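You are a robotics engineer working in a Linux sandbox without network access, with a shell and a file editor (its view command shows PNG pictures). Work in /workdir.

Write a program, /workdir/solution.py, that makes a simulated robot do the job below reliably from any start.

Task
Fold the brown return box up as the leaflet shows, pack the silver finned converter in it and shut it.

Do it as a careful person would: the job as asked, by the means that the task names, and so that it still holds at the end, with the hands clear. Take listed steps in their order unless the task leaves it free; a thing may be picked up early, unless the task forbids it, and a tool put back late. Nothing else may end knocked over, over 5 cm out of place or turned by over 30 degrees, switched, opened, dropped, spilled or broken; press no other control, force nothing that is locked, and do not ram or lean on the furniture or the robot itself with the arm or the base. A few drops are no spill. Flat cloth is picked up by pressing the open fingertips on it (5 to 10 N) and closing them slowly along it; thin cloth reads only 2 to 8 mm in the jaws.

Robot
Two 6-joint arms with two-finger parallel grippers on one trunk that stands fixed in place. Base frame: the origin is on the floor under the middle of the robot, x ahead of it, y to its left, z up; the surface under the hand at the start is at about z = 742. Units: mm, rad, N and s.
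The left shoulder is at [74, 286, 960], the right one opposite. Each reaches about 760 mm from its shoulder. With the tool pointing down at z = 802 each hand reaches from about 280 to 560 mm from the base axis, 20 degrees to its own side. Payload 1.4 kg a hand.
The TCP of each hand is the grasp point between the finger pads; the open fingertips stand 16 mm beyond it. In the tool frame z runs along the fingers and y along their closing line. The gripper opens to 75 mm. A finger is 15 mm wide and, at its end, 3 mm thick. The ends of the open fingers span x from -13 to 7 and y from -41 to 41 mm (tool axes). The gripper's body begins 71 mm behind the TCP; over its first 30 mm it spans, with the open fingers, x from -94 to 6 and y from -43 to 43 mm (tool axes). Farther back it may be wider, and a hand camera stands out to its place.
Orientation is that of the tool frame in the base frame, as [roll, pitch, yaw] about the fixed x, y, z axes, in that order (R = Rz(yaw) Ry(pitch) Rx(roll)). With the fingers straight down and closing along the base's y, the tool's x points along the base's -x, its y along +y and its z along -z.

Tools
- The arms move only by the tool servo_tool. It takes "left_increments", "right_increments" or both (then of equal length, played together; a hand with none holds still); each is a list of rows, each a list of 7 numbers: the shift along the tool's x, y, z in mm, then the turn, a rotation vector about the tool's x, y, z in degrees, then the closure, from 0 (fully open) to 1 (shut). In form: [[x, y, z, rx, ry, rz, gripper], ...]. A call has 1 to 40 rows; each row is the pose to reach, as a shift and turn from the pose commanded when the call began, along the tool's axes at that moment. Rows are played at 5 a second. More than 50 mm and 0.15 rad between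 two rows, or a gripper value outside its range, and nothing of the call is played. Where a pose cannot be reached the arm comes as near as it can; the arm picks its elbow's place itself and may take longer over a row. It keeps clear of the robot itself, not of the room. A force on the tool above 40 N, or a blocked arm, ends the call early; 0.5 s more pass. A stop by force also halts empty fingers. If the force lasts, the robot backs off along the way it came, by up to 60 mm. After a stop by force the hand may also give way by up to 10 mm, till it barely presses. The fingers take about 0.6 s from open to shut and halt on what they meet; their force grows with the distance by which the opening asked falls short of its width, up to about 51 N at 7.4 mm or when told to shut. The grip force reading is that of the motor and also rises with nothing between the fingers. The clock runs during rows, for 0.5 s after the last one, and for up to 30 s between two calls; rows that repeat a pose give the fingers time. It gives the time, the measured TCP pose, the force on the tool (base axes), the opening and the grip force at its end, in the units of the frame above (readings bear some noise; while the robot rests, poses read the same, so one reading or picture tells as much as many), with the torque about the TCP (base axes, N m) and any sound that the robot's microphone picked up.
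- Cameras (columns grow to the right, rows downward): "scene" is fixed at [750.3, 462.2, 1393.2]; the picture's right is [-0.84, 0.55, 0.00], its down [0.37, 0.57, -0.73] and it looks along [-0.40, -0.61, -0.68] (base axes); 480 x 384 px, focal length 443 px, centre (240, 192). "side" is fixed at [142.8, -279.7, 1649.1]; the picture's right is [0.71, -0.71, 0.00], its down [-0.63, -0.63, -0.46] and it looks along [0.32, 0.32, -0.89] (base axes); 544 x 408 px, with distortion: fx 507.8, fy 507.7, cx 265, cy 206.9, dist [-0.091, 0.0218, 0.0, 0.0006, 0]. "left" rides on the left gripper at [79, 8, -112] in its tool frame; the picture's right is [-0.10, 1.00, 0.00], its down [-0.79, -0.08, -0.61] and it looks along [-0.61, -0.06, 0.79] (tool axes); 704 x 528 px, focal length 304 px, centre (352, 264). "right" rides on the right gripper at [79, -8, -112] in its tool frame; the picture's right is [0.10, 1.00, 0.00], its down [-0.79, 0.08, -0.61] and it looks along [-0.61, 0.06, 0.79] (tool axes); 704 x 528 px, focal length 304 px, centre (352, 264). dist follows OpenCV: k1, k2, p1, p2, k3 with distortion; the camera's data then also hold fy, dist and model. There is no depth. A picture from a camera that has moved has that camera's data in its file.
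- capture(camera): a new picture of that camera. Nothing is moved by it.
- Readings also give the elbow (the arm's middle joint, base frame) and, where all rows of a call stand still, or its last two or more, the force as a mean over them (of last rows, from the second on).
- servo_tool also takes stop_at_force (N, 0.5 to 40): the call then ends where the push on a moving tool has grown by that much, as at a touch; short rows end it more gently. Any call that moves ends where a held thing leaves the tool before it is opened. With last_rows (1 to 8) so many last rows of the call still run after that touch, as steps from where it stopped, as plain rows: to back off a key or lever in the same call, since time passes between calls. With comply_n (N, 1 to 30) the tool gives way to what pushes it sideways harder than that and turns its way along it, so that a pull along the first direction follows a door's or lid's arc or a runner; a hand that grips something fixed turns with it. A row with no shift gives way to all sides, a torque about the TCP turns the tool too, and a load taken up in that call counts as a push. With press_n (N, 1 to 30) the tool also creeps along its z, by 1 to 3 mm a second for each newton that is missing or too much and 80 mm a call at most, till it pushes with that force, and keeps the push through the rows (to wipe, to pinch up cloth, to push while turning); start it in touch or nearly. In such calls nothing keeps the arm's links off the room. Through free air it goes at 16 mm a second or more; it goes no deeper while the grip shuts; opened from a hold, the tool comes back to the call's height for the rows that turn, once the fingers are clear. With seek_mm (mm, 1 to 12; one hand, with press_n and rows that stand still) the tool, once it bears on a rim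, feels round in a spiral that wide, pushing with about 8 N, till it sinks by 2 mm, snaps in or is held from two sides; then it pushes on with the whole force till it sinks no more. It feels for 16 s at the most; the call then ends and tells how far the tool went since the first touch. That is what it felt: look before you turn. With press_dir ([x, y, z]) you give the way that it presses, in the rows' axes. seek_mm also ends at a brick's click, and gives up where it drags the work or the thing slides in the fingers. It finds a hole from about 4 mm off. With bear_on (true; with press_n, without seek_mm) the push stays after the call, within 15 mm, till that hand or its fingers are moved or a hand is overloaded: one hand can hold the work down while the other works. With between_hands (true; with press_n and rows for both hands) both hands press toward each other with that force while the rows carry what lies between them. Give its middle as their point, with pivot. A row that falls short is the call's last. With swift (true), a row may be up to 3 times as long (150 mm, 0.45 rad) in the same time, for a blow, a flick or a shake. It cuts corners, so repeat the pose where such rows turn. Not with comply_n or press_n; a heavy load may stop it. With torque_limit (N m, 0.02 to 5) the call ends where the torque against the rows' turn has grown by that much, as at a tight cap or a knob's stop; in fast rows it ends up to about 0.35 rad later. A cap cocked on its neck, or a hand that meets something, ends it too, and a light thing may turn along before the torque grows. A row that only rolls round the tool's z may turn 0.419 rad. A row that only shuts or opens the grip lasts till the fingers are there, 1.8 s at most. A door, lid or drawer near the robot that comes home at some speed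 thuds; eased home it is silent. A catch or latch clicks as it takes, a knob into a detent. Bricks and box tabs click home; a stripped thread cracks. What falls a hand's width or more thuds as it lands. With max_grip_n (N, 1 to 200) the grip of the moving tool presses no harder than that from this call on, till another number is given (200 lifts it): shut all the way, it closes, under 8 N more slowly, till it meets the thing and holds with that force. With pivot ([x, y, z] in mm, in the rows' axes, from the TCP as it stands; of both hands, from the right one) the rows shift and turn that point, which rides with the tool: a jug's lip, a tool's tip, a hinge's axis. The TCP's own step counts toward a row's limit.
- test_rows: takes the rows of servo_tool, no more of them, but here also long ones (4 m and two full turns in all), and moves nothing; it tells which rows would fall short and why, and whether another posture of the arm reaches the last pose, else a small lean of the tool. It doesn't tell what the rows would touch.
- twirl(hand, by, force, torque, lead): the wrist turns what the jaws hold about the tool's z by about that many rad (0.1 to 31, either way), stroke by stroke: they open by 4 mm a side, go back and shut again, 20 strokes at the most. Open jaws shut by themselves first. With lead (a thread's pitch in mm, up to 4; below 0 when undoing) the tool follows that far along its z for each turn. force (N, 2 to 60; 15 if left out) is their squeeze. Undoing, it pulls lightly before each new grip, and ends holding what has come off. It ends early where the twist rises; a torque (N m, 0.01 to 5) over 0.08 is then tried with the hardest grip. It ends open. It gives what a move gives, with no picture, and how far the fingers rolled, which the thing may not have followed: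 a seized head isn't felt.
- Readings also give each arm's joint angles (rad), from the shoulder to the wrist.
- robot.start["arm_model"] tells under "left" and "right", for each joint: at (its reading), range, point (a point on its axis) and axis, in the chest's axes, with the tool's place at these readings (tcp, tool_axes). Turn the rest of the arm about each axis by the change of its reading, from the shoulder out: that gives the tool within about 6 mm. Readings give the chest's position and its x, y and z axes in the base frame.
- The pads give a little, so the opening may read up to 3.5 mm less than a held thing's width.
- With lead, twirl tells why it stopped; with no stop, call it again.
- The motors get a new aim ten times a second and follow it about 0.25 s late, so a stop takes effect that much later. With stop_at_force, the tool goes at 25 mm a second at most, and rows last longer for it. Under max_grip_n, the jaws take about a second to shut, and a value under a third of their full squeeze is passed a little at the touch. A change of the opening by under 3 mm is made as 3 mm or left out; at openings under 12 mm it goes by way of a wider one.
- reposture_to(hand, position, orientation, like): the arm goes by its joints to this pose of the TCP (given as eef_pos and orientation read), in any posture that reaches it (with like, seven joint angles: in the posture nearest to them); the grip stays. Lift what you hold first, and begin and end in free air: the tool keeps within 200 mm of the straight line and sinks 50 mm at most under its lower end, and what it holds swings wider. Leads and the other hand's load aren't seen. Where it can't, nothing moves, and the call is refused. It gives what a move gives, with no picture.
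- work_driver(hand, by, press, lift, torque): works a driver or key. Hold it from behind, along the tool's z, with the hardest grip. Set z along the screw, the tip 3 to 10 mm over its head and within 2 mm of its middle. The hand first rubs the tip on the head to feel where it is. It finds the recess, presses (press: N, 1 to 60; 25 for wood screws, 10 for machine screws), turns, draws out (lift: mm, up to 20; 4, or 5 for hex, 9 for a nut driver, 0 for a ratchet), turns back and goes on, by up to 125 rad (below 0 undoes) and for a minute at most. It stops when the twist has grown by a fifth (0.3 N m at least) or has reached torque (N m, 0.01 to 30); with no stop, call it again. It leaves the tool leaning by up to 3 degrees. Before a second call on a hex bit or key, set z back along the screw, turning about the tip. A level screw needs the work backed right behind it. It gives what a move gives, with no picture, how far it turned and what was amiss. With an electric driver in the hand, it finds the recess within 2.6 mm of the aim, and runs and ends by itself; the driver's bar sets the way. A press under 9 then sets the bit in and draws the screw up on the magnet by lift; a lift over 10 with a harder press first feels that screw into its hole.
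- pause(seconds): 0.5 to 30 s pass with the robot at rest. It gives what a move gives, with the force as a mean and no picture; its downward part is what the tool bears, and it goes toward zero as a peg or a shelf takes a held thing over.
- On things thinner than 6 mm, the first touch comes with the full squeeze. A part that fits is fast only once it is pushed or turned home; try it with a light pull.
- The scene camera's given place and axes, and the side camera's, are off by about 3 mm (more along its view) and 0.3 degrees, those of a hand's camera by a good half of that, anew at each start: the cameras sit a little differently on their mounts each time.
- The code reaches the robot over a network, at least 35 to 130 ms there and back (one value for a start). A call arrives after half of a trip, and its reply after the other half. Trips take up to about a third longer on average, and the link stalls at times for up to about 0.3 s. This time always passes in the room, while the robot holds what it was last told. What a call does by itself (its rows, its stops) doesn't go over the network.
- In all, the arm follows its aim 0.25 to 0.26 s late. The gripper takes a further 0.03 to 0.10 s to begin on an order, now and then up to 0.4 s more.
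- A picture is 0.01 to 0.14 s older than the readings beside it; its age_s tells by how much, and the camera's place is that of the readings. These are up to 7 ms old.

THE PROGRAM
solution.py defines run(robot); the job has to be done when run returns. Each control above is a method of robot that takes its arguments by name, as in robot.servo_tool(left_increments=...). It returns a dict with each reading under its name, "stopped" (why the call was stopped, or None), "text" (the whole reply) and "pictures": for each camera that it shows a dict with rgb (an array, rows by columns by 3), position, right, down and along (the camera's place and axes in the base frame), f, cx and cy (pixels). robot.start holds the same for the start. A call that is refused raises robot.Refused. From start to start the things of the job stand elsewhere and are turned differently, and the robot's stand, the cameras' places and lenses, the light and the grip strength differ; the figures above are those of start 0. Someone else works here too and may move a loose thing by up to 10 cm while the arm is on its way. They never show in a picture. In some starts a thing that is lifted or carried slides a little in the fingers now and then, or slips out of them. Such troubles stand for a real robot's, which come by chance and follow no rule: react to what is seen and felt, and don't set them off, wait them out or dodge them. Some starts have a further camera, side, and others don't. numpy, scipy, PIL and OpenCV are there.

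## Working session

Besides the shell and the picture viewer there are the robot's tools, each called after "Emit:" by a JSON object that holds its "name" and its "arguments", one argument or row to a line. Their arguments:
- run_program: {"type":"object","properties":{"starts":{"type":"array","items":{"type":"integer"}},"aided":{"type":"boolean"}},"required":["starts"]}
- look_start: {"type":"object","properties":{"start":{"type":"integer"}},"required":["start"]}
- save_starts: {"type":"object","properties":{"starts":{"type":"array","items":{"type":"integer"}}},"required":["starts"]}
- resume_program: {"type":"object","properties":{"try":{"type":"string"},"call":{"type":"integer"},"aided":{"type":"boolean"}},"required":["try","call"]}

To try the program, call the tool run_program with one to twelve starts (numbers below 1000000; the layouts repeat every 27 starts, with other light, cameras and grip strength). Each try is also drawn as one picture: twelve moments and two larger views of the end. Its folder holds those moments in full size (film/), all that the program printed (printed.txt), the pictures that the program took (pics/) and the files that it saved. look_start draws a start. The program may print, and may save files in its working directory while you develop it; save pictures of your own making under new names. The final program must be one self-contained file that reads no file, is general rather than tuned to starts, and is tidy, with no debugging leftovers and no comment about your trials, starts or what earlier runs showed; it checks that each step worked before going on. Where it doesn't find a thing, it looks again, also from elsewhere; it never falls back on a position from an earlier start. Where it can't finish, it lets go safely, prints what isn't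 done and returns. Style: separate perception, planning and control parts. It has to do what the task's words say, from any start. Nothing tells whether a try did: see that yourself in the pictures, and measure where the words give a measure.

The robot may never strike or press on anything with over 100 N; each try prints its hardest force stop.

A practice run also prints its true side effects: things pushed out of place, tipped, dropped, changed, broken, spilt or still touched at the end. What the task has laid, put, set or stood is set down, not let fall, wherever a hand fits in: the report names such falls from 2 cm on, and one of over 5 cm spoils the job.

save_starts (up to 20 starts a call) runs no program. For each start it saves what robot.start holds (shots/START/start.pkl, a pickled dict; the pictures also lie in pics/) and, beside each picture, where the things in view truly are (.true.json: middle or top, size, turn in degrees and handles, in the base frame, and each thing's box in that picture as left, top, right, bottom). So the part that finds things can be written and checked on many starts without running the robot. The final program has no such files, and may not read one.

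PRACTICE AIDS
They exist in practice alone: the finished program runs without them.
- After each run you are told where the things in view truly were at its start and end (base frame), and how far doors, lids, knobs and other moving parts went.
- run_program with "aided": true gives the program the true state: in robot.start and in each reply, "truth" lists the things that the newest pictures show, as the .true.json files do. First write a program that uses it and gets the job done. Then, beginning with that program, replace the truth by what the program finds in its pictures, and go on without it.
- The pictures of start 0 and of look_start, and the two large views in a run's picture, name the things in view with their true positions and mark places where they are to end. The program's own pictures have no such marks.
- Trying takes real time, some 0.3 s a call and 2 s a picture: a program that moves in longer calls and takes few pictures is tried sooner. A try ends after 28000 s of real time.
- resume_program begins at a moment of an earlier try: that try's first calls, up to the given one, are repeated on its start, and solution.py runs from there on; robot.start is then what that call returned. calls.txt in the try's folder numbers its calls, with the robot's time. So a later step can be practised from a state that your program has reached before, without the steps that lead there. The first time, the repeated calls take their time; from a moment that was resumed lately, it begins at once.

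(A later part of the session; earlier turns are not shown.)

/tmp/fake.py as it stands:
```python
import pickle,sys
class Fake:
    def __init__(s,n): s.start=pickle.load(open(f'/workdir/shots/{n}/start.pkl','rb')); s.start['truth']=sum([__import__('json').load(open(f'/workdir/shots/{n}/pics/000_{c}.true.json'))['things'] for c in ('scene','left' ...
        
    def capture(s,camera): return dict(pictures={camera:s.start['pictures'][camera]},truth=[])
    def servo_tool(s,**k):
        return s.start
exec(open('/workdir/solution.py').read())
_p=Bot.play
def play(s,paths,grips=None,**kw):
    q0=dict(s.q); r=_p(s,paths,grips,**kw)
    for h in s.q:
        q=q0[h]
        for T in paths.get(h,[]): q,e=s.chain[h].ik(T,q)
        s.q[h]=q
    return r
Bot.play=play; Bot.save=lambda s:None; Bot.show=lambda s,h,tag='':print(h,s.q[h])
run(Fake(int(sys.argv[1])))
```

```bash
cd /workdir; cat dev/e9.py dev/main.py dev/mk.sh dev/cal.py
```

```text
START, FROM = 1, ('026_start1', 'front_up')
def cs(a): return np.cos(np.radians(a)), np.sin(np.radians(a))
def park(g, s, z=130):
    return spot(g.B, (-10, s * 215, z), tool(-s * 65, 20, 0))
def rise(g, h, dz, opening=None):
    a = g.now[h]
    return Aim(shift([0, 0, dz]) @ a.T, opening)
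def angle(g, name, default):
    return g.truth[name]['now'] if name in g.truth and not FAKE else default
def locate(g):
    if FAKE: return
    t = truth_of(g.last)
    pairs = [((0, 0), t['box']['centre'][:2])] if 'box' in t else []
    pairs += [(p, t[k]['pivot'][:2]) for k, p in (('left side', (0, 81.5)), ('right side', (0, -81.5)), ('front wall', (-49, 0)), ('back wall', (49, 0))) if k in t]
    if len(pairs) < 3: print('not located'); return
    a, b = (np.array([complex(*p[i]) for p in pairs]) for i in (0, 1))
    w = np.angle(((b - b.mean()) * (a - a.mean()).conj()).sum()); c = b.mean() - a.mean() * np.exp(1j * w)
    g.B = box_pose([c.real, c.imag, w])
def hold(g, s, u, v, force, az=82, tilt=36, opening=45, high=70):
    h = HAND[s]; R = tool(-s * az, tilt, 0); at = lambda z, f=0: spot(g.B, (u, v, z), R, opening, (0, 0, -f), x=7)
    g.move(h, [at(high), at(14)], hold=1)
    g.move(h, [at(3), at(3, force / 2), at(3, force)], 5, 1); g.show(h, 'hold', g.B); locate(g)
def ease(g, h):
    a = g.now[h]; return [Aim(a.T, None, a.F / 2, a.at), Aim(a.T, None, a.F * 0, a.at)]
def unhold(g, s):
    h = HAND[s]; g.move(h, ease(g, h) + [rise(g, h, 70), park(g, s)])
class Stroke:
    """Aims for a finger pad that folds a flat panel up about the crease through `at`; `out` is the heading from crease to edge."""
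    def __init__(s, g, h, at, out, width, effort, yaw, lean=0, opening=30):
        s.g, s.h, s.r, s.T, s.opening = g, h, width, effort, opening
        s.C = g.B @ pose(rz(out), [*at, 0]); s.R = rx(lean) @ rz(yaw - out) @ DOWN; s.finger = np.sign(s.R[0, 1])
        s.x = 0 if not lean else (7 if s.R[2, 0] < 0 else -5)
    def aim(s, d, z, fd=0, fz=0, tilt=4): return spot(s.C, (d, 0, z), ry(tilt) @ s.R, s.opening, (fd, 0, fz), s.finger, s.x)
    def prise(s, top=36):
        g, h, r, at = s.g, s.h, s.r, s.aim; N = 4 * s.T
        g.move(h, [at(r + 10, 70), at(r + 9, 14)], hold=1)
        g.move(h, at(r + 7, 1, 0, -3), 5, 1)
        g.move(h, [at(r, 0, -2, -3), at(r - 1, 0, -0.4 * N, -3), at(r - 2, 0, -0.7 * N, -4), at(r - 3, 0, -N, -4)], 3, 1); g.show(h, 'push', g.B)
        def arc(a, N):
            c, n = cs(a); ft = min(a / 14, 1.3) * s.T
            return at((r - 2) * c, r * n, -N * c - ft * n, -N * n + ft * c + 1.5)
        g.move(h, [arc(a, 0.86 * N) for a in range(0, top + 1, 3)], 5, 1); g.show(h, 'lift', g.B)
        g.move(h, [arc(top, 0.4 * N), at(r - 2, r / 2), at(r + 10, r / 2 - 3)], 6)
    def along(s, a, tilt, load=1., depth=8):
        c, n = cs(a); T = s.T * load; N = T / np.tan(np.radians(np.clip(a + tilt, 16, 90)))
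        ec, en = cs(max(a, 90 - tilt))
        return s.aim(s.r * c + 1.5 * n - depth * ec, max(1.5 + s.r * n - 1.5 * c - depth * en, 0.5), -N * c - T * n, -N * n + T * c, tilt)
    def sweep(s, top, tilt, start=12, end_tilt=None):
        g, h, r = s.g, s.h, s.r; t = lambda a: tilt if end_tilt is None else np.interp(a, [60, 130], [tilt, end_tilt])
        g.move(h, [s.aim(r + 9, 3, tilt=tilt), s.aim(r + 4, 1, 0, -2, tilt)], 6, 1); g.show(h, 'seat', g.B)
        g.move(h, [s.along(start, tilt, 0.4)] + [s.along(a, t(a)) for a in (*range(start, 48, 4), *range(48, top, 10), top)], 10, 2); g.show(h, 'top', g.B)
    def leave(s, top, tilt):
        s.g.move(s.h, [s.along(top - 15, tilt, 0), s.along(min(top - 30, 100), tilt, 0), s.aim(10, s.r + 5, tilt=tilt), s.aim(18, 75, tilt=tilt)], 12); s.g.show(s.h, 'off', s.g.B)
def side(g, s):
    k = Stroke(g, HAND[s], (0, s * 81.5), s * 90, 38, 3.5, 0)
    k.prise(); k.sweep(148, 30); k.leave(140, 30)
def feasible(g, h, aim):
    return g.model[h].solve(aim.T, g.qd[h], 0.06)[1] < 0.5
def in_panel(B, name, angles, p, z, x, opening):
    """Fingers astride a panel: tips at its point p, pointing along z (flat blank's axes)."""
    z, x = np.array(z, float), np.array(x, float)
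    return Aim(B @ panel_frames(angles)[name] @ pose(np.array([x, np.cross(z, x), z]).T, [*p, THICK / 2]), opening)
def ear(g, s, e, h=None, top=160):
    h = h or HAND[s]; wall = HAND[s] + ' side'; name = HAND[s] + (' front ear' if e < 0 else ' back ear'); th0 = angle(g, wall, 68)
    def at(a, th, opening, up=0, flip=1):
        return in_panel(g.B, name, {wall: th, name: a}, (e * 79, s * (81.5 + 17 + up)), (0, -s, 0), (-e * flip, 0, 0), opening)
    best = None
    for flip in (1, -1):
        ok = []; q = g.qd[h]
        for a in range(0, top + 1, 5):
            q, err = g.model[h].solve(at(a, 80, 0, 0, flip).T, q, 0.06)
            if err < 0.5: ok.append(a)
        if ok and (best is None or len(ok) > len(best[1])): best = flip, ok
    flip, ok = best; a0, a1 = ok[0] + 5 * (ok[0] > 0), ok[-1]; print('ear', name, flip, a0, a1)
    first = lambda up: Aim(pose(at(a0, 80, 0, 0, flip).T[:3, :3], at(0, th0, 0, up).T[:3, 3]), 36)
    g.move(h, [first(55), first(2)], hold=1); g.show(h, 'down', g.B)
    g.move(h, [at(a0, 78, 14, 0, flip), at(a0, 80, 0, 0, flip)], 8, 2); g.show(h, 'pinch %.1f' % g.last[h + '_opening'], g.B)
    g.move(h, [at(a, 80, 0, 0, flip) for a in range(a0, a1 + 1, 5)], 8, 2); g.show(h, 'turned', g.B)
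    g.move(h, [at(a, 80, 0, 0, flip) for a in range(a1, 99, -7)] + [at(95, 76, 20, 0, flip)] * 3 + [at(95, 76, 24, 55, flip)], 12); g.show(h, 'off', g.B)
def slide(g, h, goal, u=0, f=15, az=-60, opening=70):
    at = lambda B, z, f=0, side=(0, 0): spot(B, (u, 0, z), tool(az, 0, 0), opening, B[:3, :3].T @ (*side, -f))
    g.move(h, [at(g.B, 70), at(g.B, 14)], hold=1); g.move(h, [at(g.B, 3), at(g.B, 3, f / 2), at(g.B, 3, f)], 5, 1); g.show(h, 'press', g.B)
    B = box_pose(goal); d = (at(B, 3).point() - at(g.B, 3).point())[:2]; pull = 0.42 * f * d / max(np.linalg.norm(d), 5)
    g.move(h, [at(g.B, 3, f, pull / 2), at(g.B, 3, f, pull), at(B, 3, f, pull)], 5, 2, turn=0.04); g.show(h, 'drag', B)
    g.move(h, [at(B, 3, f)], 5, 2); g.show(h, 'drag', B)
    g.move(h, [at(B, 3, f / 2), at(B, 3, 0), rise(g, h, 70), park(g, 1 if h == 'left' else -1)]); locate(g)
    if FAKE: g.B = B
def drag(g):
    g.go(left=park(g, 1), right=park(g, -1)); g.snap('scene'); g.snap('side')
    slide(g, 'left', [362, 92, 0])
def left_side(g):
    hold(g, -1, 0, -42, 22); side(g, 1); g.move('left', park(g, 1)); unhold(g, -1)
def right_side(g):
    hold(g, 1, 0, 42, 22); side(g, -1)
def ears(g):
    g.move('right', park(g, -1)); unhold(g, 1)
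    for s in (-1, 1):
        hold(g, -s, 150, -s * 72, 15, az=70, tilt=40, opening=40); ear(g, s, -1); ear(g, s, 1); g.move(HAND[s], park(g, s)); unhold(g, -s)
def reach(g, h, aims, margin=0.06):
    """How many of the aims, from the first on, the hand can reach."""
    q = g.qd[h]
    for k, a in enumerate(aims):
        q, err = g.model[h].solve(a.T, q, margin)
        if err > 0.5: return k
    return len(aims)
def carry(g, goals):
    """Slide the box through these poses, holding a side wall."""
    Bs = [g.B] + [box_pose([x, y, np.radians(w)]) for x, y, w in goals]
    while len(Bs) > 1:
        def at(s, flip, B, th, opening=0, up=0):
            return in_panel(B, HAND[s] + ' side', {HAND[s] + ' side': th}, (0, s * (81.5 + 18 + up)), (0, -s, 0), (-flip, 0, 0), opening)
        n, h, s, flip = max((reach(g, h, [at(s, flip, Bs[0], 78, 0, 55)] + [at(s, flip, B, 78) for B in Bs]) - 1, h, s, flip) for h in HANDS for s in (1, -1) for flip in (1, -1))
        print('carry', n, h, s, flip); assert n > 1
        th0 = angle(g, HAND[s] + ' side', 66); a = lambda *k: at(s, flip, *k)
        first = lambda up: Aim(pose(a(g.B, 78).T[:3, :3], a(g.B, th0 + 3, 0, up).T[:3, 3]), 36)
        g.move(h, [first(55), first(2)], hold=1)
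        g.move(h, [a(g.B, 76, 14), a(g.B, 78)], 8, 2); g.show(h, 'pinch', g.B)
        g.move(h, [a(B, 78, 0, 2) for B in Bs[:n]], 10, 2, turn=0.08); Bs = Bs[n - 1:]; g.B = Bs[0]; g.show(h, 'there', g.B)
        g.move(h, [a(g.B, 75, 20)] * 3 + [a(g.B, 75, 24, 55)], 12); g.show(h, 'off', g.B)
        g.move(h, park(g, 1 if h == 'left' else -1))
def turn(g):
    carry(g, [(364 + w / 4, 85 - w / 6, w) for w in range(10, 91, 10)]); g.snap('scene'); g.snap('side'); g.pause(0.5); locate(g)
def park(g, s, z=130):
    return spot(shift([350, 85, 740]), (0, s * 215, z), tool(-s * 65, 20, 0))
def press(g, h, u, v, force, az, tilt=36, opening=45, high=70, side=(0, 0)):
    R = tool(az, tilt, 0); at = lambda z, f=0: spot(g.B, (u, v, z), R, opening, (0, 0, -f), x=7)
    g.move(h, [at(high), at(14)], hold=1)
    g.move(h, [at(3), at(3, force / 2), at(3, force)], 5, 1); g.show(h, 'hold', g.B); locate(g)
def chain(w, b):
    iw = min(12, b / 2) + max(0, b - 147)
    return panel_frames({'front wall': w, 'wall top': b - iw, 'inner wall': iw})
def pad(g, u, z, tilt, opening, fu=0, fz=0, v=8, finger=-1):
    """The outer (or inner) finger's tip at u, z; the jaws close along u."""
    R = ry(-tilt) @ rz(-90) @ DOWN
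    return spot(g.B, (u, v, z), R, opening, (fu, 0, fz), finger * np.sign(R[0, 1]))
def front_up(g):
    press(g, 'left', 34, 0, 27, 180, 44, 14); h = 'right'; N = 12
    at = lambda u, z, fu=0, fz=0: pad(g, u, z, 6, 40, fu, fz)
    g.move(h, [at(-139, 70), at(-138, 14)], hold=1)
    g.move(h, at(-136, 1, 0, -3), 5, 1)
    g.move(h, [at(-129, 0, 2, -3), at(-128, 0, 0.4 * N, -3), at(-127, 0, 0.7 * N, -4), at(-127, 0, N, -4)], 3, 1); g.show(h, 'push', g.B)
    def arc(b):
        w = np.interp(b, [0, 24, 60, 100], [0, 10, 8, 2]); F = chain(w, b)['inner wall']; t = w + b
        edge = apply(F, (-129, 0, 0)); tilt = np.interp(t, [70, 110, 150, 180], [6, 20, 20, 10]); depth = np.interp(t, [60, 90], [0, 9])
        c, n = cs(max(t, 90 - tilt)); down = np.interp(t, [0, 15, 35, 60, 90, 180], [-5, -8, 3, 10, 10, 90])
        f = np.interp(t, [0, 35, 60, 90, 180], [N, N, 7, 6, 7]); fc, fn = cs(down)
        return pad(g, edge[0] + depth * c + np.interp(t, [0, 60], [2, 0]), edge[2] - depth * n, tilt, np.interp(t, [70, 130], [40, 16]), f * fc, -f * fn)
    for bs in (np.arange(0, 18.1, 1.5), np.arange(20, 51, 3), np.arange(54, 91, 4), np.arange(96, 151, 6), np.arange(155, 181, 5)):
        g.move(h, [arc(b) for b in bs], 5, 1); g.show(h, 'fold', g.B)
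    back = [Aim(a.T, a.opening, a.F * 0, a.at) for a in map(arc, range(170, 80, -10))]
    g.move(h, back + [pad(g, -108, 35, 6, 16), pad(g, -108, 60, 6, 52)], 8); g.show(h, 'rest', g.B); g.snap(h)
def roll(g):
    h = 'right'; U = [g.B[:3, 0]]; UZ = [g.B[:3, 0], g.B[:3, 2]]
    g.move(h, [pad(g, -103, 60, 6, 52), pad(g, -102, 12, 6, 52)], hold=1)
    g.move(h, [pad(g, -100, 1, 6, 52, 0, -2), pad(g, -90, 1, 6, 52, 3, -2), pad(g, -88, 1, 6, 52, 9, -2)], 3, 1); g.show(h, 'push', g.B)
    def arc(w):
        c, n = cs(w); T = 2.5 * min(1, w / 14) + 1; N = np.interp(w, [0, 15, 50], [9, 9, 4])
        return pad(g, -49 - 38 * c, 1 + 38 * n, 6, 52, N * c + T * n, T * c - N * n)
    g.move(h, [arc(w) for w in range(0, 52, 3)], 5, 1); g.show(h, 'wall', g.B)
    g.move(h, [pad(g, -84, 28, 6, 52), pad(g, -104, 18, 15, 52), pad(g, -100, 3, 30, 52), pad(g, -88, 3, 30, 52)], 6, 1); g.show(h, 'seat', g.B)
    def arc(w):
        c, n = cs(w); r = np.interp(w, [30, 90], [27, 24]); f = 190 / r * 0.9
        return pad(g, -49 - r * c - 1.5 * n, 1.5 + r * n - 1.5 * c, np.interp(w, [30, 80], [30, 42]), 52, f * n, f * c * 0.8)
    g.move(h, [pad(g, -80, 5, 30, 52, 3, 1), pad(g, -76, 9, 30, 52, 5, 3)] + [arc(w) for w in range(35, 61, 5)], 3, 1); g.show(h, 'wall', g.B)
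    g.move(h, [arc(w) for w in range(65, 81, 5)], 3, 1); g.show(h, 'wall', g.B)
    a = pad(g, -50, 26, 42, 52, 6, 1); g.move(h, a, 3, 1); g.show(h, 'wall', g.B); g.insist(h, a, UZ, 4, 1); g.show(h, 'wall', g.B)
    g.snap(h)
    for z, tilt, opening, fu, fz in ((26, 36, 42, 6, 0), (26, 24, 38, 3, -4), (26, 10, 35, 1, -7), (23, 0, 30, 0, -7), (14, 0, 22, 0, -5), (12, 0, 8, 0, -3)):
        a = pad(g, -50, z, tilt, opening, fu, fz); g.move(h, a, 3, 1, turn=0.05); g.show(h, 'roll %.1f' % g.last[h + '_opening'], g.B)
        g.insist(h, a, UZ, 2, 2); g.show(h, '   ', g.B)
        if not FAKE and angle(g, 'front wall', 90) < 60: return
        if tilt == 24:
            a = g.now['left']; g.move('left', ease(g, 'left') + [Aim(shift(g.B[:3, :3] @ [40, 0, 45]) @ a.T), park(g, 1)]); g.show(h, 'alone', g.B); g.snap('left')
    g.snap(h)
    g.move(h, [pad(g, -56, 14, 0, 20)] * 3 + [pad(g, -60, 70, 0, 28)], 8, 2); g.show(h, 'off', g.B); g.snap(h)
STAGES = [drag, left_side, right_side, ears, turn, front_up, roll]
FAKE = False
def run(robot):
    stages = list(STAGES)
    if FROM:
        S = pickle.load(open('/workdir/runs/%s/state_%s.pkl' % FROM, 'rb'))
        g = Rig(robot, S['start']); g.calls = S['calls']; g.truth = S['truth']
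        for h in HANDS: g.model[h].x, g.model[h].tip_in_camera = S['model'][h]
        g.cmd, g.qc, g.qd = S['cmd'], S['qc'], S['qd']; g.now = {h: Aim(**a) for h, a in S['now'].items()}
        g.B = S['B']; stages = stages[[f.__name__ for f in stages].index(FROM[1]) + 1:]
    else:
        g = Rig(robot); c = CAL[START]; g.B = box_pose(c['box'])
        for h in HANDS: g.model[h].x, g.model[h].tip_in_camera = map(np.array, c[h])
    try:
        for f in stages:
            f(g); print('==', f.__name__, 'call', g.calls, 't=%.0f' % g.last['time_s'])
            pickle.dump(dict(start=g.start, calls=g.calls, truth=g.truth, B=g.B, model={h: (m.x, m.tip_in_camera) for h, m in g.model.items()}, **g.state()), open('state_%s.pkl' % f.__name__, 'wb'))
    finally:
        g.save()
#!/bin/bash
cd /workdir; cat dev/kin.py dev/base.py dev/model.py dev/track.py dev/arm.py dev/rig.py $(for f in "$@"; do echo dev/$f.py; done) > solution.py
CAL = {}
CAL[0] = dict(box=[394.06895128391506, -33.42204704904211, -0.0545591735280421],left=([-0.010058437841455109, 0.01227595773110386, 0.008166070690761015, 0.051934978058709204, -0.008458310764705714, 0.036487731495458545, 15.488536749862392, -1.2731664024612783, 0.8189796489918149, 0.00015231318167376588, -0.022218428175239946, -0.009455319467097495, -0.36026803177032657, 0.3188812354865313, 0.0746046903539174, -0.001938337059919095, 9.780944381284522e-06, 0.000247315540865177, -0.006198283703577682, 0.0005597035237941731, -0.005482931330729933, -0.00771949267033332, -0.006422721392019324, -0.001347307374127323, 0.07323335176943002, -0.6079533460512425],[[-0.0977048681105314, 0.9952154283282959, -9.982399412435008e-05, 0.14714012399542298], [-0.7868657401821462, -0.07731163489932845, -0.6122623767934762, -15.672118399450422], [-0.6093406811260076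, -0.05974246669262242, 0.7906546477434847, 149.9448166982024], [0.0, 0.0, 0.0, 1.0]]),right=([0.0005216643913562491, 0.0030470298574824064, 0.020084336942684383, -0.028076067019571934, 0.00767948455637191, -0.002540286757400374, 2.481092005345863, 1.0538774477674984, 2.0879839441474517, -0.002097660616294399, -0.018177031945922472, 0.0010517842430225013, -0.5631692225998889, 1.7246218726742841, 1.677475565394018, 0.0004472428091267448, -0.0005015853454189242, 0.000532513987228923, -0.007535331947349743, -0.0043680667313363, -0.009329092193814016, -0.010293210144530227, -0.007010923975305662, -0.000876406752986288, 0.9148063003785374, -1.5396808151416863],[[0.0977048681105314, 0.9952154283282959, 9.982399412435008e-05, -0.14714012399542298], [-0.7868657401821462, 0.07731163489932845, -0.6122623767934762, -15.672118399450422], [-0.6093406811260076, 0.05974246669262242, 0.7906546477434847, 149.9448166982024], [0.0, 0.0, 0.0, 1.0]]))
CAL[1] = dict(box=[385.8196173762219, 92.3787388409125, 0.2195942159488589],left=([-0.012242351660151224, 0.009072931939825871, 0.00034298712592578933, -0.043087328078743554, -0.03317178938975674, 0.007073698762509904, -5.866608315108445, 1.2794864604759582, 2.054354820016234, -0.003783222705763398, -0.014651015700586384, 0.003674506607608959, -1.6075802697865753, 0.11684087440523981, 1.0903299241839772, -0.00012722122236125076, -0.0013730474013699734, 0.0019045367846909252, -0.009633252313815153, -0.0031194764915839102, -0.0055527439436821565, -0.005946586638747793, -0.01101761872051119, -1.897674378185018e-05, 0.5487311950179804, -1.3558722963572158],[[-0.0977048681105314, 0.9952154283282959, -9.982399412435008e-05, 0.14714012399542298], [-0.7868657401821462, -0.07731163489932845, -0.6122623767934762, -15.672118399450422], [-0.6093406811260076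, -0.05974246669262242, 0.7906546477434847, 149.9448166982024], [0.0, 0.0, 0.0, 1.0]]),right=([-0.015188961209041734, -0.0002469897283140031, 0.010898429885168781, -0.011777710231139845, -0.059865016072024255, 0.019582009416923254, 2.7753510299678905, -3.6745417231914153, 0.49226761956469856, -0.003547011574795176, -0.01181689753988482, 0.0040485510079247425, -0.3714157620044047, -0.012560767955569433, 2.531185666397954, -0.003829815135926144, 0.0013824172079820835, 0.001991064697699995, -0.010179422275154329, -0.0009755707961494403, -0.004782888142499678, -0.0051066569374539844, -0.007787179826513779, -0.000939503891603545, -0.4351286927676576, -1.0538657040348869],[[0.0977048681105314, 0.9952154283282959, 9.982399412435008e-05, -0.13678091579982565], [-0.7868657401821462, 0.07731163489932845, -0.6122623767934762, -15.321890555886336], [-0.6093406811260076, 0.05974246669262242, 0.7906546477434847, 146.63178496675638], [0.0, 0.0, 0.0, 1.0]]))
CAL[15] = dict(box=[405.11454922249516, 108.64836629885356, -0.11929136425603114],left=([-0.019869822047070478, 0.015585213440012667, 0.0025039861077182967, 0.038578530997683734, -0.030960377338119165, 0.005816577798688954, 12.717814470621246, -1.4103130663217955, 1.7182521534251005, -0.0007100143537430703, -0.019345988134654286, -0.006863969874774342, 1.2289822842018923, -0.04777192235167029, 0.06981381581933795, -0.0024437947211249037, 0.0034461065266646863, 0.00025925102469941016, -0.00953995340247785, -0.003311989200158594, -0.00492799848804431, -0.006573086002460311, -0.011934506743152587, -0.00010124460945653184, 0.3197073305957516, -1.066103022930386],[[-0.0977048681105314, 0.9952154283282959, -9.982399412435008e-05, 0.14714012399542298], [-0.7868657401821462, -0.07731163489932845, -0.6122623767934762, -15.672118399450422], [-0.6093406811260076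, -0.05974246669262242, 0.7906546477434847, 149.9448166982024], [0.0, 0.0, 0.0, 1.0]]),right=([0.003964671163728829, 0.011450127111189893, -0.0009968228746146555, -0.02799604482500011, 0.0016179248950531854, 0.0248255995956483, -2.1288362778090986, -1.4043317141285503, 2.9939979566803956, -0.002692174584552504, -0.013229034718745388, -2.1282629851123965e-05, -0.26368941648025235, 1.5493418387962619, 2.458246925096086, 0.0019744297064462715, -0.0014587154755899003, -0.00043005653275122427, -0.01087893652248868, -0.0024849783962252983, -0.004442651648241849, -0.004745421393519903, -0.008888870999821679, -0.0008605737063072183, -0.6199166505659384, -1.0215978777763588],[[0.0977048681105314, 0.9952154283282959, 9.982399412435008e-05, -0.14714012399542298], [-0.7868657401821462, 0.07731163489932845, -0.6122623767934762, -15.672118399450422], [-0.6093406811260076, 0.05974246669262242, 0.7906546477434847, 149.9448166982024], [0.0, 0.0, 0.0, 1.0]]))

CAL[1]['left'][1][0][3], CAL[1]['left'][1][1][3], CAL[1]['left'][1][2][3] = 1.7625, -14.236, 147.954
```

```bash
cd /workdir; cat dev/kin.py dev/arm.py dev/track.py dev/fake.py dev/clear.py dev/mont.py
```

```text
import numpy as np
from scipy.spatial.transform import Rotation as Rot

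def rodrigues(k, a):
    K = np.array([[0, -k[2], k[1]], [k[2], 0, -k[0]], [-k[1], k[0], 0]])
    return np.eye(3) + np.sin(a) * K + (1 - np.cos(a)) * K @ K

def rotvec(R):
    w = np.array([R[2, 1] - R[1, 2], R[0, 2] - R[2, 0], R[1, 0] - R[0, 1]]) / 2
    s, c = np.linalg.norm(w), (np.trace(R) - 1) / 2
    if c < -0.9: return Rot.from_matrix(R).as_rotvec()
    return w if s < 1e-9 else w / s * np.arctan2(s, c)

class Chain:
    JOINTS = [0, 1, 3, 4, 5, 6]
    def __init__(s, start, h):
        m = start['arm_model'][h]; J = s.JOINTS
        C = np.array(start['chest axes']).T; c = np.array(start['chest position'])
        s.at = np.array(m['at'])[J]
        s.lo, s.hi = np.array(m['range'])[J].T
        s.point = np.array(m['point'])[J] @ C.T + c
        ax = np.array(m['axis'])[J] @ C.T
        s.axis = ax / np.linalg.norm(ax, axis=1)[:, None]
        U, _, V = np.linalg.svd(C @ np.array(m['tool_axes']).T)
        s.tool = np.eye(4); s.tool[:3, :3] = U @ V; s.tool[:3, 3] = C @ np.array(m['tcp']) + c
    def frames(s, q):
        R, t = np.eye(3), np.zeros(3); P, A = [], []
        for p, k, a in zip(s.point, s.axis, q - s.at):
            P.append(R @ p + t); A.append(R @ k)
            Q = rodrigues(k, a)
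            t = t + R @ (p - Q @ p); R = R @ Q
        T = np.eye(4); T[:3, :3] = R @ s.tool[:3, :3]; T[:3, 3] = R @ s.tool[:3, 3] + t
        return T, np.array(P), np.array(A)
    def fk(s, q): return s.frames(q)[0]
    def jac(s, q):
        T, P, A = s.frames(q)
        return T, np.vstack([np.cross(A, T[:3, 3] - P).T, A.T])
    def ik(s, T, q, margin=0.0, iters=40):
        q = np.array(q, float); W = np.array([1, 1, 1, 200, 200, 200.])
        for _ in range(iters):
            M, J = s.jac(q)
            e = np.r_[T[:3, 3] - M[:3, 3], rotvec(T[:3, :3] @ M[:3, :3].T)] * W
            if np.linalg.norm(e) < 0.02: break
            J = J * W[:, None]
            d = np.linalg.solve(J.T @ J + 25 * np.eye(6), J.T @ e)
            q = np.clip(q + d / max(1, np.abs(d).max() / 0.4), s.lo + margin, s.hi - margin)
        return q, np.linalg.norm(e)
TABLE = 740.0
TIP = pose(np.eye(3), [0, 0, 16.0])
inv = np.linalg.inv
def mount(h):
    s = 1 if h == 'left' else -1
    U, _, V = np.linalg.svd(np.array([[-0.0978 * s, -0.7869, -0.6093], [0.9952, -0.0773 * s, -0.0596 * s], [0, -0.6123, 0.7906]]))
    return pose(U @ V, [79.05, 7.6 * s, -112.15])
def shift(p): return pose(np.eye(3), p)
def pose_gap(A, B):
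    """small motion that takes B to A, in base axes"""
    return np.r_[A[:3, 3] - B[:3, 3], rotvec(A[:3, :3] @ B[:3, :3].T)]
DEG = np.pi / 180
class ArmModel:
    SIGMA = np.r_[[3 * DEG] * 6, [8, 8, 4], [0.7 * DEG] * 3, [1.5, 1.5, 3], [0.3 * DEG] * 3, [0.4 * DEG] * 6, [1.0] * 2]
    MID = np.array([.7, .7, 1.4, .8, 1.5, 0])
    def __init__(s, start, h):
        s.h = h; s.chain = Chain(start, h); s.x = np.zeros(len(s.SIGMA)); s.mount = mount(h)
        s.tip_in_camera = inv(s.mount) @ TIP
    def camera(s, q, x=None):
        x = s.x if x is None else x
        T, P, _ = s.chain.frames(q + x[:6] + x[18:24] * (q - s.MID))
        T[:3, 3] += x[24] * (P[2] - P[1]) / 264 + x[25] * (P[3] - P[2]) / 252
        B = shift([400, 0, TABLE])
        return B @ twist(x[6:12]) @ inv(B) @ T @ s.mount @ twist(x[12:18])
    def tip(s, q): return s.camera(q) @ s.tip_in_camera
    def solve(s, T, q, margin=0.01):
        """joint readings at which the fingertips truly are at T"""
        q = np.array(q, float); W = np.array([1, 1, 1, 200, 200, 200.]); c = s.chain
        for _ in range(40):
            M = s.tip(q); e = pose_gap(T, M) * W
            if np.linalg.norm(e) < 0.03: break
            _, P, A = c.frames(q + s.x[:6])
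            J = np.vstack([np.cross(A, M[:3, 3] - P).T, A.T]) * W[:, None]
            d = np.linalg.solve(J.T @ J + 25 * np.eye(6), J.T @ e)
            q = np.clip(q + d / max(1, np.abs(d).max() / 0.4), c.lo + margin, c.hi - margin)
        return q, np.linalg.norm(e)
    def joints_of_picture(s, p, q):
        return s.chain.ik(cam_pose(p) @ inv(s.mount), q, -0.1)[0]

def box_pose(b): return pose(rz(np.degrees(b[2])), [b[0], b[1], TABLE])

def calibrate(models, views, box, box_sigma=(30, 30, 0.2)):
    """views: (hand, q, T box->camera, H)"""
    n = len(ArmModel.SIGMA); at = {'left': 0, 'right': n}
    sigma = np.r_[ArmModel.SIGMA, ArmModel.SIGMA, box_sigma]
    x0 = np.r_[np.zeros(2 * n), box]; x = np.r_[models['left'].x, models['right'].x, box]
    floor = np.diag(np.r_[[0.35] * 3, [0.06 * DEG] * 3] ** 2)
    whiten = [np.linalg.cholesky(inv(2 * inv(H) + floor)).T for _, _, _, H in views]
    def gap(x, v):
        h, q, T, _ = v
        E = inv(models[h].camera(q, x[at[h]:at[h] + n])) @ box_pose(x[-3:]) @ inv(T)
        return np.r_[E[:3, 3], rotvec(E[:3, :3])]
    for it in range(5):
        A = np.eye(len(x)); g = (x - x0) / sigma; chi = []
        for v, W in zip(views, whiten):
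            r = W @ gap(x, v); cols = np.r_[at[v[0]]:at[v[0]] + n, 2 * n:2 * n + 3]
            J = np.array([(W @ gap(x + 1e-3 * sigma[i] * np.eye(len(x))[i], v) - r) / 1e-3 for i in cols]).T
            w = 1 / (1 + r @ r / 25) if it > 1 else 1.0
            A[np.ix_(cols, cols)] += w * J.T @ J; g[cols] += w * J.T @ r; chi.append(np.linalg.norm(r))
        x = x - sigma * np.linalg.solve(A, g)
    for h in at: models[h].x = x[at[h]:at[h] + n]
    return x[-3:], np.array(chi)

def fingertip_pixel(p, guess):
    """Where the end of an open finger shows against a plain light background, or None."""
    x0, y0 = np.round(guess).astype(int) - [20, 12]
    patch = p['rgb'][y0:y0 + 26, x0:x0 + 40].astype('f4').mean(-1)
    patch = cv2.resize(patch, None, fx=4, fy=4, interpolation=cv2.INTER_CUBIC)
    dark, light = np.percentile(patch[72:], 8), np.median(patch[:40])
    if light < 1.6 * dark or patch[:16].min() < 0.7 * light: return None
    n, label, stats, _ = cv2.connectedComponentsWithStats((patch < (dark + light) / 2).astype(np.uint8))
    if n < 2: return None
    blob = label == 1 + stats[1:, 4].argmax(); width = blob.sum(1)
    top = np.argmax(width >= 10)
    if not 8 < top < 76 or not 22 < width[top + 16] < 52: return None
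    col = np.nonzero(blob[top + 4:top + 20])[1].mean()
    return np.array([x0 + (col + 0.5) / 4 - 0.5, y0 + top / 4 - 0.5])

def tips_from_pictures(model, pictures, opening=74.8):
    """The fingertips' pose in the camera frame, from where the open fingers show."""
    ends = np.array([[6, -1, 16], [6, 1, 16]]) * [1, opening / 2 + 1.6, 1]
    C = apply(inv(model.mount), ends); bias = np.array([[-0.8, 0.7], [1.3, 0.7]]); p = pictures[0]
    seen = [[q for q in (fingertip_pixel(k, project(p, c)) for k in pictures) if q is not None] for c in C]
    if not all(seen): return None
    pix = np.array([np.median(q, 0) for q in seen]) - bias
    t, r, _ = gauss_newton(lambda t: (project(p, C + t) - pix).ravel(), np.zeros(3), np.array([2., 2., 4.]), 0.5)
    return shift(t) @ inv(model.mount) @ TIP
from scipy.ndimage import map_coordinates
def cam_pose(p):
    U, _, V = np.linalg.svd(np.array([p['right'], p['down'], p['along']]).T)
    return pose(U @ V, p['position'])
def twist(x):
    return pose(Rot.from_rotvec(x[3:]).as_matrix(), x[:3])
def project(p, C):
    xy = C[..., :2] / np.maximum(C[..., 2:], 1.0)
    if p.get('dist') is not None:
        k1, k2, p1, p2, k3 = p['dist']; x, y = xy[..., 0], xy[..., 1]; r2 = np.minimum(x * x + y * y, 1.5)
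        g = 1 + r2 * (k1 + r2 * (k2 + r2 * k3))
        xy = np.stack([x * g + 2 * p1 * x * y + p2 * (r2 + 2 * x * x), y * g + p1 * (r2 + 2 * y * y) + 2 * p2 * x * y], -1)
    return xy * [p['f'], p.get('fy', p['f'])] + [p['cx'] - 0.5, p['cy'] - 0.5]
SAMPLES = outline_samples()

def sample_points(angles, S=SAMPLES):
    F = np.array(list(panel_frames(angles).values()))[S[:, 0].astype(int)]
    P = np.einsum('nij,nj->ni', F[:, :3, :3], S[:, 1:4]) + F[:, :3, 3]
    return P, np.einsum('nij,nj->ni', F[:, :3, :3], S[:, 7:10])

def render(p, T, angles, k=3):
    """mask of the box in the picture; T: box to camera"""
    h, w = p['rgb'].shape[:2]; mask = np.zeros((h * k, w * k), np.uint8)
    def pix(P):
        C = apply(T, P)
        if C[:, 2].min() < 15:
            out = []
            for a, b in zip(C, np.roll(C, -1, 0)):
                if a[2] >= 15: out.append(a)
                if (a[2] >= 15) != (b[2] >= 15): out.append(a + (b - a) * (15 - a[2]) / (b[2] - a[2]))
            if len(out) < 3: return None
            C = np.array(out)
        return np.round(((project(p, C) + 0.5) * k - 0.5) * 8).astype(np.int32)
    for name, F in panel_frames(angles).items():
        poly = np.array(PANELS[name][3], float)
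        lo, hi = (apply(F, np.c_[poly, np.full(len(poly), z)]) for z in (0, THICK))
        faces = [lo, hi] + [np.array([lo[i - 1], lo[i], hi[i], hi[i - 1]]) for i in range(len(poly))]
        for f in faces:
            q = pix(f)
            if q is not None: cv2.fillPoly(mask, [q], 1, shift=3)
        if name == 'base':
            for slot in SLOTS:
                q = [pix(np.c_[slot, np.full(4, z)]) for z in (0, THICK)]
                if q[0] is None or q[1] is None: continue
                area, inter = cv2.intersectConvexConvex(q[0].astype('f4'), q[1].astype('f4'))
                if area > 0: cv2.fillPoly(mask, [inter.reshape(-1, 2).round().astype(np.int32)], 0, shift=3)
    return mask

def lookup(img, xy, order=1):
    return map_coordinates(img, [xy[..., 1], xy[..., 0]], order=order, mode='nearest')

class View:
    def __init__(s, p):
        s.p = p; rgb = cv2.GaussianBlur(p['rgb'].astype('f4'), (0, 0), 0.7) + 2
        sm = cv2.GaussianBlur(rgb, (0, 0), 1.0)
        gr, br = sm[..., 1] / sm[..., 0], sm[..., 2] / sm[..., 0]
        card = (gr > 0.72) & (gr < 0.88) & (br > 0.48) & (br < 0.72) & (sm[..., 0] > 50)
        s.kg, s.kb = (np.median(gr[card]), np.median(br[card])) if card.sum() > 200 else (0.82, 0.62)
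        s.d = (rgb[..., 1] - s.kg * rgb[..., 0]) + (rgb[..., 2] - s.kb * rgb[..., 0])
        s.card = (np.abs(gr - s.kg) < 0.07) & (np.abs(br - s.kb) < 0.12)
        s.mat = (gr > s.kg * 1.19) & (sm[..., 1] > sm[..., 2] * 1.02) & (sm[..., 1] > 55)
        s.lum = rgb.mean(-1)
    def edges(s, T, angles, reach):
        p = s.p; h, w = s.d.shape; k = 3
        mask = render(p, T, angles, k)
        P, tang = sample_points(angles); C = apply(T, P)
        xy = project(p, C); t = project(p, apply(T, P + tang)) - xy
        t /= np.linalg.norm(t, axis=1)[:, None] + 1e-9
        n = np.c_[t[:, 1], -t[:, 0]]
        inside = lambda q: lookup(mask, (q + 0.5) * k - 0.5, 0) > 0
        n[inside(xy + 0.8 * n)] *= -1
        ok = (C[:, 2] > 20) & (xy > 6).all(1) & (xy < [w - 7, h - 7]).all(1)
        for a in (0.8, 2, 4): ok &= ~inside(xy + a * n)
        for a in (0.8, 2.5): ok &= inside(xy - a * n)
        idx = np.flatnonzero(ok); xy, n, t = xy[idx], n[idx], t[idx]
        st = np.arange(-reach - 8, reach + 8.1, 0.5)
        line = xy[:, None] + st[None, :, None] * n[:, None]
        D = sum(lookup(s.d, line + a * t[:, None]) for a in (-1.2, 0, 1.2)) / 3
        card, mat = lookup(s.card.astype('f4'), line), lookup(s.mat.astype('f4'), line)
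        m = len(st); c = np.arange(16, m - 16)
        grad = D[:, c + 3] - D[:, c - 3]
        good = (np.maximum(card[:, c - 7], card[:, c - 15]) > 0.5) & (np.maximum(mat[:, c + 5], mat[:, c + 8]) > 0.5)
        score = grad * good * np.exp(-0.5 * (st[c] / (reach + 1e-3)) ** 2)
        j = score.argmax(1); r = np.arange(len(idx)); keep = score[r, j] > 8
        j = c[j]
        near = j[:, None] + np.arange(-4, 5); g = np.maximum(D[r[:, None], near + 1] - D[r[:, None], near - 1], 0) ** 2 + 1e-6
        off = (g * st[near]).sum(1) / g.sum(1) + 0.15
        return idx[keep], (xy + off[:, None] * n)[keep], n[keep], len(idx)

def gauss_newton(fun, x, sigma, scale, x0=None, iters=4, eps=1e-3):
    x = np.array(x, float); x0 = np.zeros_like(x) if x0 is None else x0
    for _ in range(iters):
        r = fun(x); J = np.array([(fun(x + eps * sigma[i] * np.eye(len(x))[i]) - r) / eps for i in range(len(x))]).T
        w = 1 / (1 + (r / scale) ** 2) / scale ** 2
        H = J.T @ (J * w[:, None]) + np.eye(len(x))
        x = x - sigma * np.linalg.solve(H, J.T @ (w * r) + (x - x0) / sigma)
    return x, fun(x), H / np.outer(sigma, sigma)

def fit_view(v, T0, angles={}, reaches=(40, 25, 12, 6, 3, 3)):
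    """T0: box to camera."""
    x = np.zeros(6); P, _ = sample_points(angles)
    for reach in reaches:
        idx, xy, n, total = v.edges(twist(x) @ T0, angles, reach)
        f = lambda x: ((project(v.p, apply(twist(x) @ T0, P[idx])) - xy) * n).sum(1)
        x, r, H = gauss_newton(f, x, np.array([12, 12, 12, .06, .06, .06]), max(reach / 4, 0.7))
    return twist(x) @ T0, dict(idx=idx, xy=xy, n=n, r=r, total=total, H=H)

def overlay(v, T, angles={}, fit=None, k=2):
    im = cv2.resize(v.p['rgb'][..., ::-1], None, fx=k, fy=k, interpolation=cv2.INTER_CUBIC)
    for name, F in panel_frames(angles).items():
        for poly in [PANELS[name][3]] + (SLOTS if name == 'base' else []):
            C = apply(T @ F, np.c_[poly, np.full(len(poly), THICK)])
            if C[:, 2].min() > 10: cv2.polylines(im, [(((project(v.p, C) + .5) * k - .5) * 8).round().astype(np.int32)], True, (255, 80, 0), 1, cv2.LINE_AA, 3)
    if fit:
        for q in fit['xy']: cv2.circle(im, tuple(((q + .5) * k - .5).round().astype(int)), 1, (0, 0, 255), -1)
    return im
import sys,pickle,numpy as np
src=open('/workdir/solution.py').read(); G={}; exec(src,G); exec(open('/workdir/dev/clear.py').read(),G); G['CHECK']=G['clearance']; G['FROM']=None; G['FAKE']=True
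from scipy.spatial.transform import Rotation as Rot
class R:
    class Refused(Exception): pass
    def __init__(s,n):
        s.start=pickle.load(open(f'/workdir/shots/{n}/start.pkl','rb')); s.cur={k:v for k,v in s.start.items() if k not in('truth','arm_model')}
        s.cur['text']='time_s'; s.cur['stopped']=None
        s.ch={h:G['Chain'](s.start,h) for h in('left','right')}
    def servo_tool(s,**k):
        s.cur=dict(s.cur)
        for h in('left','right'):
            rows=k.get(h+'_increments')
            if not rows: continue
            assert len(rows)<=40
            T0=G['read_pose'](s.cur,h); q=np.array(s.cur[h+'_joint angles'])[G['Chain'].JOINTS]; prev=np.eye(4)
            for r in rows:
                D=G['pose'](Rot.from_rotvec(np.radians(r[3:6])).as_matrix(),r[:3]); T=T0@D
                d=np.linalg.inv(prev)@D; prev=D
                assert np.linalg.norm(d[:3,3])<50 and np.linalg.norm(G['rotvec'](d[:3,:3]))<0.15,('row too long',d)
                q,e=s.ch[h].ik(T,q,0)
            s.cur[h+'_eef_pos']=T[:3,3]; s.cur[h+'_orientation']=Rot.from_matrix(T[:3,:3]).as_euler('xyz'); s.cur[h+'_joint angles']=np.insert(q,2,0)
            n=len(rows); s.cur[h+'_opening']=75*(1-rows[-1][6])
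        s.cur['time_s']+=n*.2+.5
        return s.cur
    def pause(s,seconds): return s.cur
    def capture(s,camera): return dict(pictures=s.start['pictures'])
import os; os.chdir('/tmp')
G['run'](R(int(sys.argv[1])))

# offline clearance model
from scipy.spatial import cKDTree
def _box(x, y, d, step=6):
    g = [np.linspace(a, b, max(2, int(abs(b - a) / step) + 1)) for a, b in (x, y, d)]
    P = np.stack(np.meshgrid(*g, indexing='ij'), -1).reshape(-1, 3)
    on = sum((P[:, i] == g[i][0]) | (P[:, i] == g[i][-1]) for i in range(3)) > 0
    return P[on] * [1, 1, -1]
_F = []
for d in np.r_[0:30:3, 30:82:6]:
    x0 = np.interp(d, [0, 20, 40, 58, 66], [-6, -20, -40, -65, -94]); t = np.interp(d, [0, 20, 40, 60], [3, 6, 13, 27])
    for x in np.linspace(x0, 7, int((7 - x0) / 5) + 2):
        _F += [(x, 0, -d), (x, t, -d)]
_F = np.array(_F)
_BODY = np.vstack([_box((-90, 6), (-48, 48), (82, 107), 8), _box((66, 92), (-13, 13), (115, 141), 8), _box((-14, 66), (-4, 4), (129, 137), 8)] +
                  [[(-44 + 31 * np.cos(a), 31 * np.sin(a), -d) for a in np.arange(0, 6.28, .4)] for d in range(107, 200, 10)])
def hand_points(opening):
    f = _F + [0, opening / 2, 0]
    return np.vstack([f, f * [1, -1, 1], _BODY])
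def arm_points(m, q):
    _, P, _ = m.chain.frames(q + m.x[:6]); P = P + m.x[6:9]
    seg = lambda a, b: [a + (b - a) * t for t in np.linspace(0, 1, 8)]
    return np.array(seg(P[2], P[3]) + seg(P[3], P[4]) + seg(P[4], P[5]))
def panel_gap(P, B, angles, skip=()):
    best = (1e9, '')
    for name, F in panel_frames(angles).items():
        if name in skip: continue
        L = apply(inv(B @ F), P); poly = np.array(PANELS[name][3]); lo, hi = np.r_[poly.min(0), 0], np.r_[poly.max(0), 3]
        d = np.linalg.norm(np.maximum(np.maximum(lo - L, L - hi), 0), axis=1).min()
        best = min(best, (d, name))
    return best
def clearance(rig, Q):
    n = len(next(iter(Q.values()))); worst = dict(hands=1e9, shelf=1e9, table=1e9, joint=1e9)
    for k in range(n):
        H, A = {}, {}
        for h in HANDS:
            q, a = (Q[h][k][0], Q[h][k][2]) if h in Q else (rig.qd[h], rig.now[h])
            L = hand_points(a.opening); H[h] = apply(rig.model[h].tip(q), L); A[h] = arm_points(rig.model[h], q)
            worst['table'] = min(worst['table'], H[h][L[:, 2] < -30, 2].min() - 740)
            S = H[h]; worst['shelf'] = min(worst['shelf'], np.hypot(np.maximum(S[:, 0] - 165, 0), np.maximum(S[:, 2] - 855, 0)).min())
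            if h in Q:
                c = rig.model[h].chain; worst['joint'] = min(worst['joint'], np.degrees(np.minimum(Q[h][k][1] - c.lo, c.hi - Q[h][k][1]).min()))
        tl, tr = cKDTree(H['left']), cKDTree(H['right'])
        d = min(tl.query(H['right'])[0].min(), tl.query(A['right'])[0].min() - 40, tr.query(A['left'])[0].min() - 40, cKDTree(A['left']).query(A['right'])[0].min() - 70)
        worst['hands'] = min(worst['hands'], d)
    bad = {k: round(v) for k, v in worst.items() if v < dict(hands=15, shelf=15, table=8, joint=3)[k]}
    if bad: print('   !! call', rig.calls + 1, bad)
import sys,cv2,numpy as np,glob
# usage: mont.py out cols scale files...
out,cols,sc=sys.argv[1],int(sys.argv[2]),float(sys.argv[3])
ims=[]
for f in sys.argv[4:]:
    im=cv2.imread(f); im=cv2.resize(im,None,fx=sc,fy=sc,interpolation=cv2.INTER_AREA if sc<1 else cv2.INTER_CUBIC)
    cv2.putText(im,f.split('/')[-1][:-4],(4,16),0,0.55,(0,255,255),1,cv2.LINE_AA); ims.append(im)
H=max(i.shape[0] for i in ims);W=max(i.shape[1] for i in ims)
ims=[cv2.copyMakeBorder(i,0,H-i.shape[0],0,W-i.shape[1],0) for i in ims]
while len(ims)%cols: ims.append(np.zeros_like(ims[0]))
cv2.imwrite(out,np.vstack([np.hstack(ims[i:i+cols]) for i in range(0,len(ims),cols)]))
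```

```bash
cd /workdir; ls v runs/023_start1 runs/023_start1/film runs/023_start1/pics; cat shots/1/pics/000_scene.true.json | head -c 3000
```

```text
runs/023_start1:
calls.txt
film
film.png
log.pkl
pics
printed.txt
solution.py
state_front_up.pkl
state_roll.pkl
state_turn.pkl

runs/023_start1/film:
00_70s.png
01_87s.png
02_96s.png
03_107s.png
04_121s.png
05_130s.png
06_152s.png
07_161s.png
08_181s.png
09_199s.png
10_210s.png
11_230s.png

runs/023_start1/pics:
094_scene.json
094_scene.png
095_side.json
095_side.png
105_right.json
105_right.png
109_right.json
109_right.png
111_right.json
111_right.png
113_right.json
113_right.png
115_right.json
115_right.png

v:
a.png
b.png
scene0.png
scene1.png
scene2.png
{"time_s": 0.0, "things": [{"name": "brown return box", "centre": [386.0, 92.0, 741.0], "size": [163.0, 98.0, 3.0], "yaw": -77.0, "tilt": 0, "foot_top_z": [740.0, 743.0], "box": [204, 206, 252, 252]}, {"name": "silver finned converter", "centre": [328.0, -132.0, 752.0], "size": [102.0, 50.0, 24.0], "yaw": 17.0, "tilt": 0, "foot_top_z": [740.0, 764.0], "box": [286, 186, 297, 202]}, {"name": "brown return box inside", "top": [387.0, 93.0, 743.0], "size": [136.0, 61.0], "yaw": -77.0}, {"name": "brown return box left side", "centre": [364.0, 191.0, 741.0], "moves": "turns", "axis": [0.98, 0.22, 0.0], "pivot": [368.0, 172.0, 741.0], "now": 0.0, "shut_open": [90.0, 0.0], "box": [199, 243, 232, 261]}, {"name": "brown return box left front ear", "centre": [296.0, 175.0, 741.0], "handles": [[281.0, 164.0, 741.0]], "moves": "turns", "axis": [-0.22, 0.98, 0.0], "pivot": [319.0, 181.0, 741.0], "now": -0.0, "shut_open": [90.0, 0.0], "box": [228, 252, 246, 264]}, {"name": "brown return box right front ear", "centre": [340.0, -21.0, 741.0], "handles": [[322.0, -20.0, 741.0]], "moves":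 "turns", "axis": [-0.22, 0.98, 0.0], "pivot": [363.0, -16.0, 741.0], "now": -0.0, "shut_open": [90.0, 0.0]}, {"name": "brown return box left back ear", "centre": [430.0, 205.0, 741.0], "handles": [[447.0, 201.0, 741.0]], "moves": "turns", "axis": [0.22, -0.98, 0.0], "pivot": [408.0, 201.0, 741.0], "now": 0.0, "shut_open": [90.0, 0.0], "box": [188, 239, 204, 251]}, {"name": "brown return box front wall", "centre": [319.0, 77.0, 741.0], "moves": "turns", "axis": [-0.22, 0.98, 0.0], "pivot": [338.0, 82.0, 741.0], "now": -0.0, "shut_open": [90.0, 0.0], "box": [233, 214, 260, 256]}, {"name": "brown return box wall top", "centre": [297.0, 73.0, 741.0], "moves": "turns", "axis": [-0.22, 0.98, 0.0], "pivot": [301.0, 73.0, 741.0], "now": -0.0, "shut_open": [90.0, 0.0], "box": [245, 225, 260, 256]}, {"name": "brown return box back wall", "centre": [452.0, 107.0, 741.0], "moves": "turns", "axis": [0.22, -0.98, 0.0], "pivot": [434.0, 103.0, 741.0], "now": 0.0, "shut_open": [90.0, 0.0], "box": [192, 204, 224, 242]}, {"name": "brown return box inner wall", "centre": [276.0, 68.0, 741.0], "handles": [[266.0, 66.0, 741.0]], "moves": "turns", "axis": [-0.22, 0.98, 0.0], "pivot": [294.0, 72.0, 741.0], "now": 0.0, "shut_open": [90.0, 0.0], "box": [247, 228, 264, 259]}, {"name": "brown return box right side", "centre": [408.0, -6.0, 741.0], "moves": "turns", "axis": [-0.98, -0.22, 0.0], "pivot": [404.0, 13.0, 741.0], "now": 0.0, "shut_open": [90.0, 0.0], "box": [225, 198, 254, 214]}, {"name": "brown return box left lid wing", "centre": [497.0, 209.0, 741.0], "handles": [[503.0, 220.0, 741.0]], "moves": "turns", "axis": [0.98, 0.22, 0.0], "pivot": [497.0, 196.0, 741.0], "now": 0.0, "shut_open": [90.0, 0.0], "box": [169, 230, 191, 241]}, {"name": "brown return box lid", "centre": [514.0, 121.0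, 741.0], "moves": "turns", "axis": [0.22, -0.98, 0.0], "pivot": [471.0, 111.0, 741.0], "now": 0.0, "shut_open"
```

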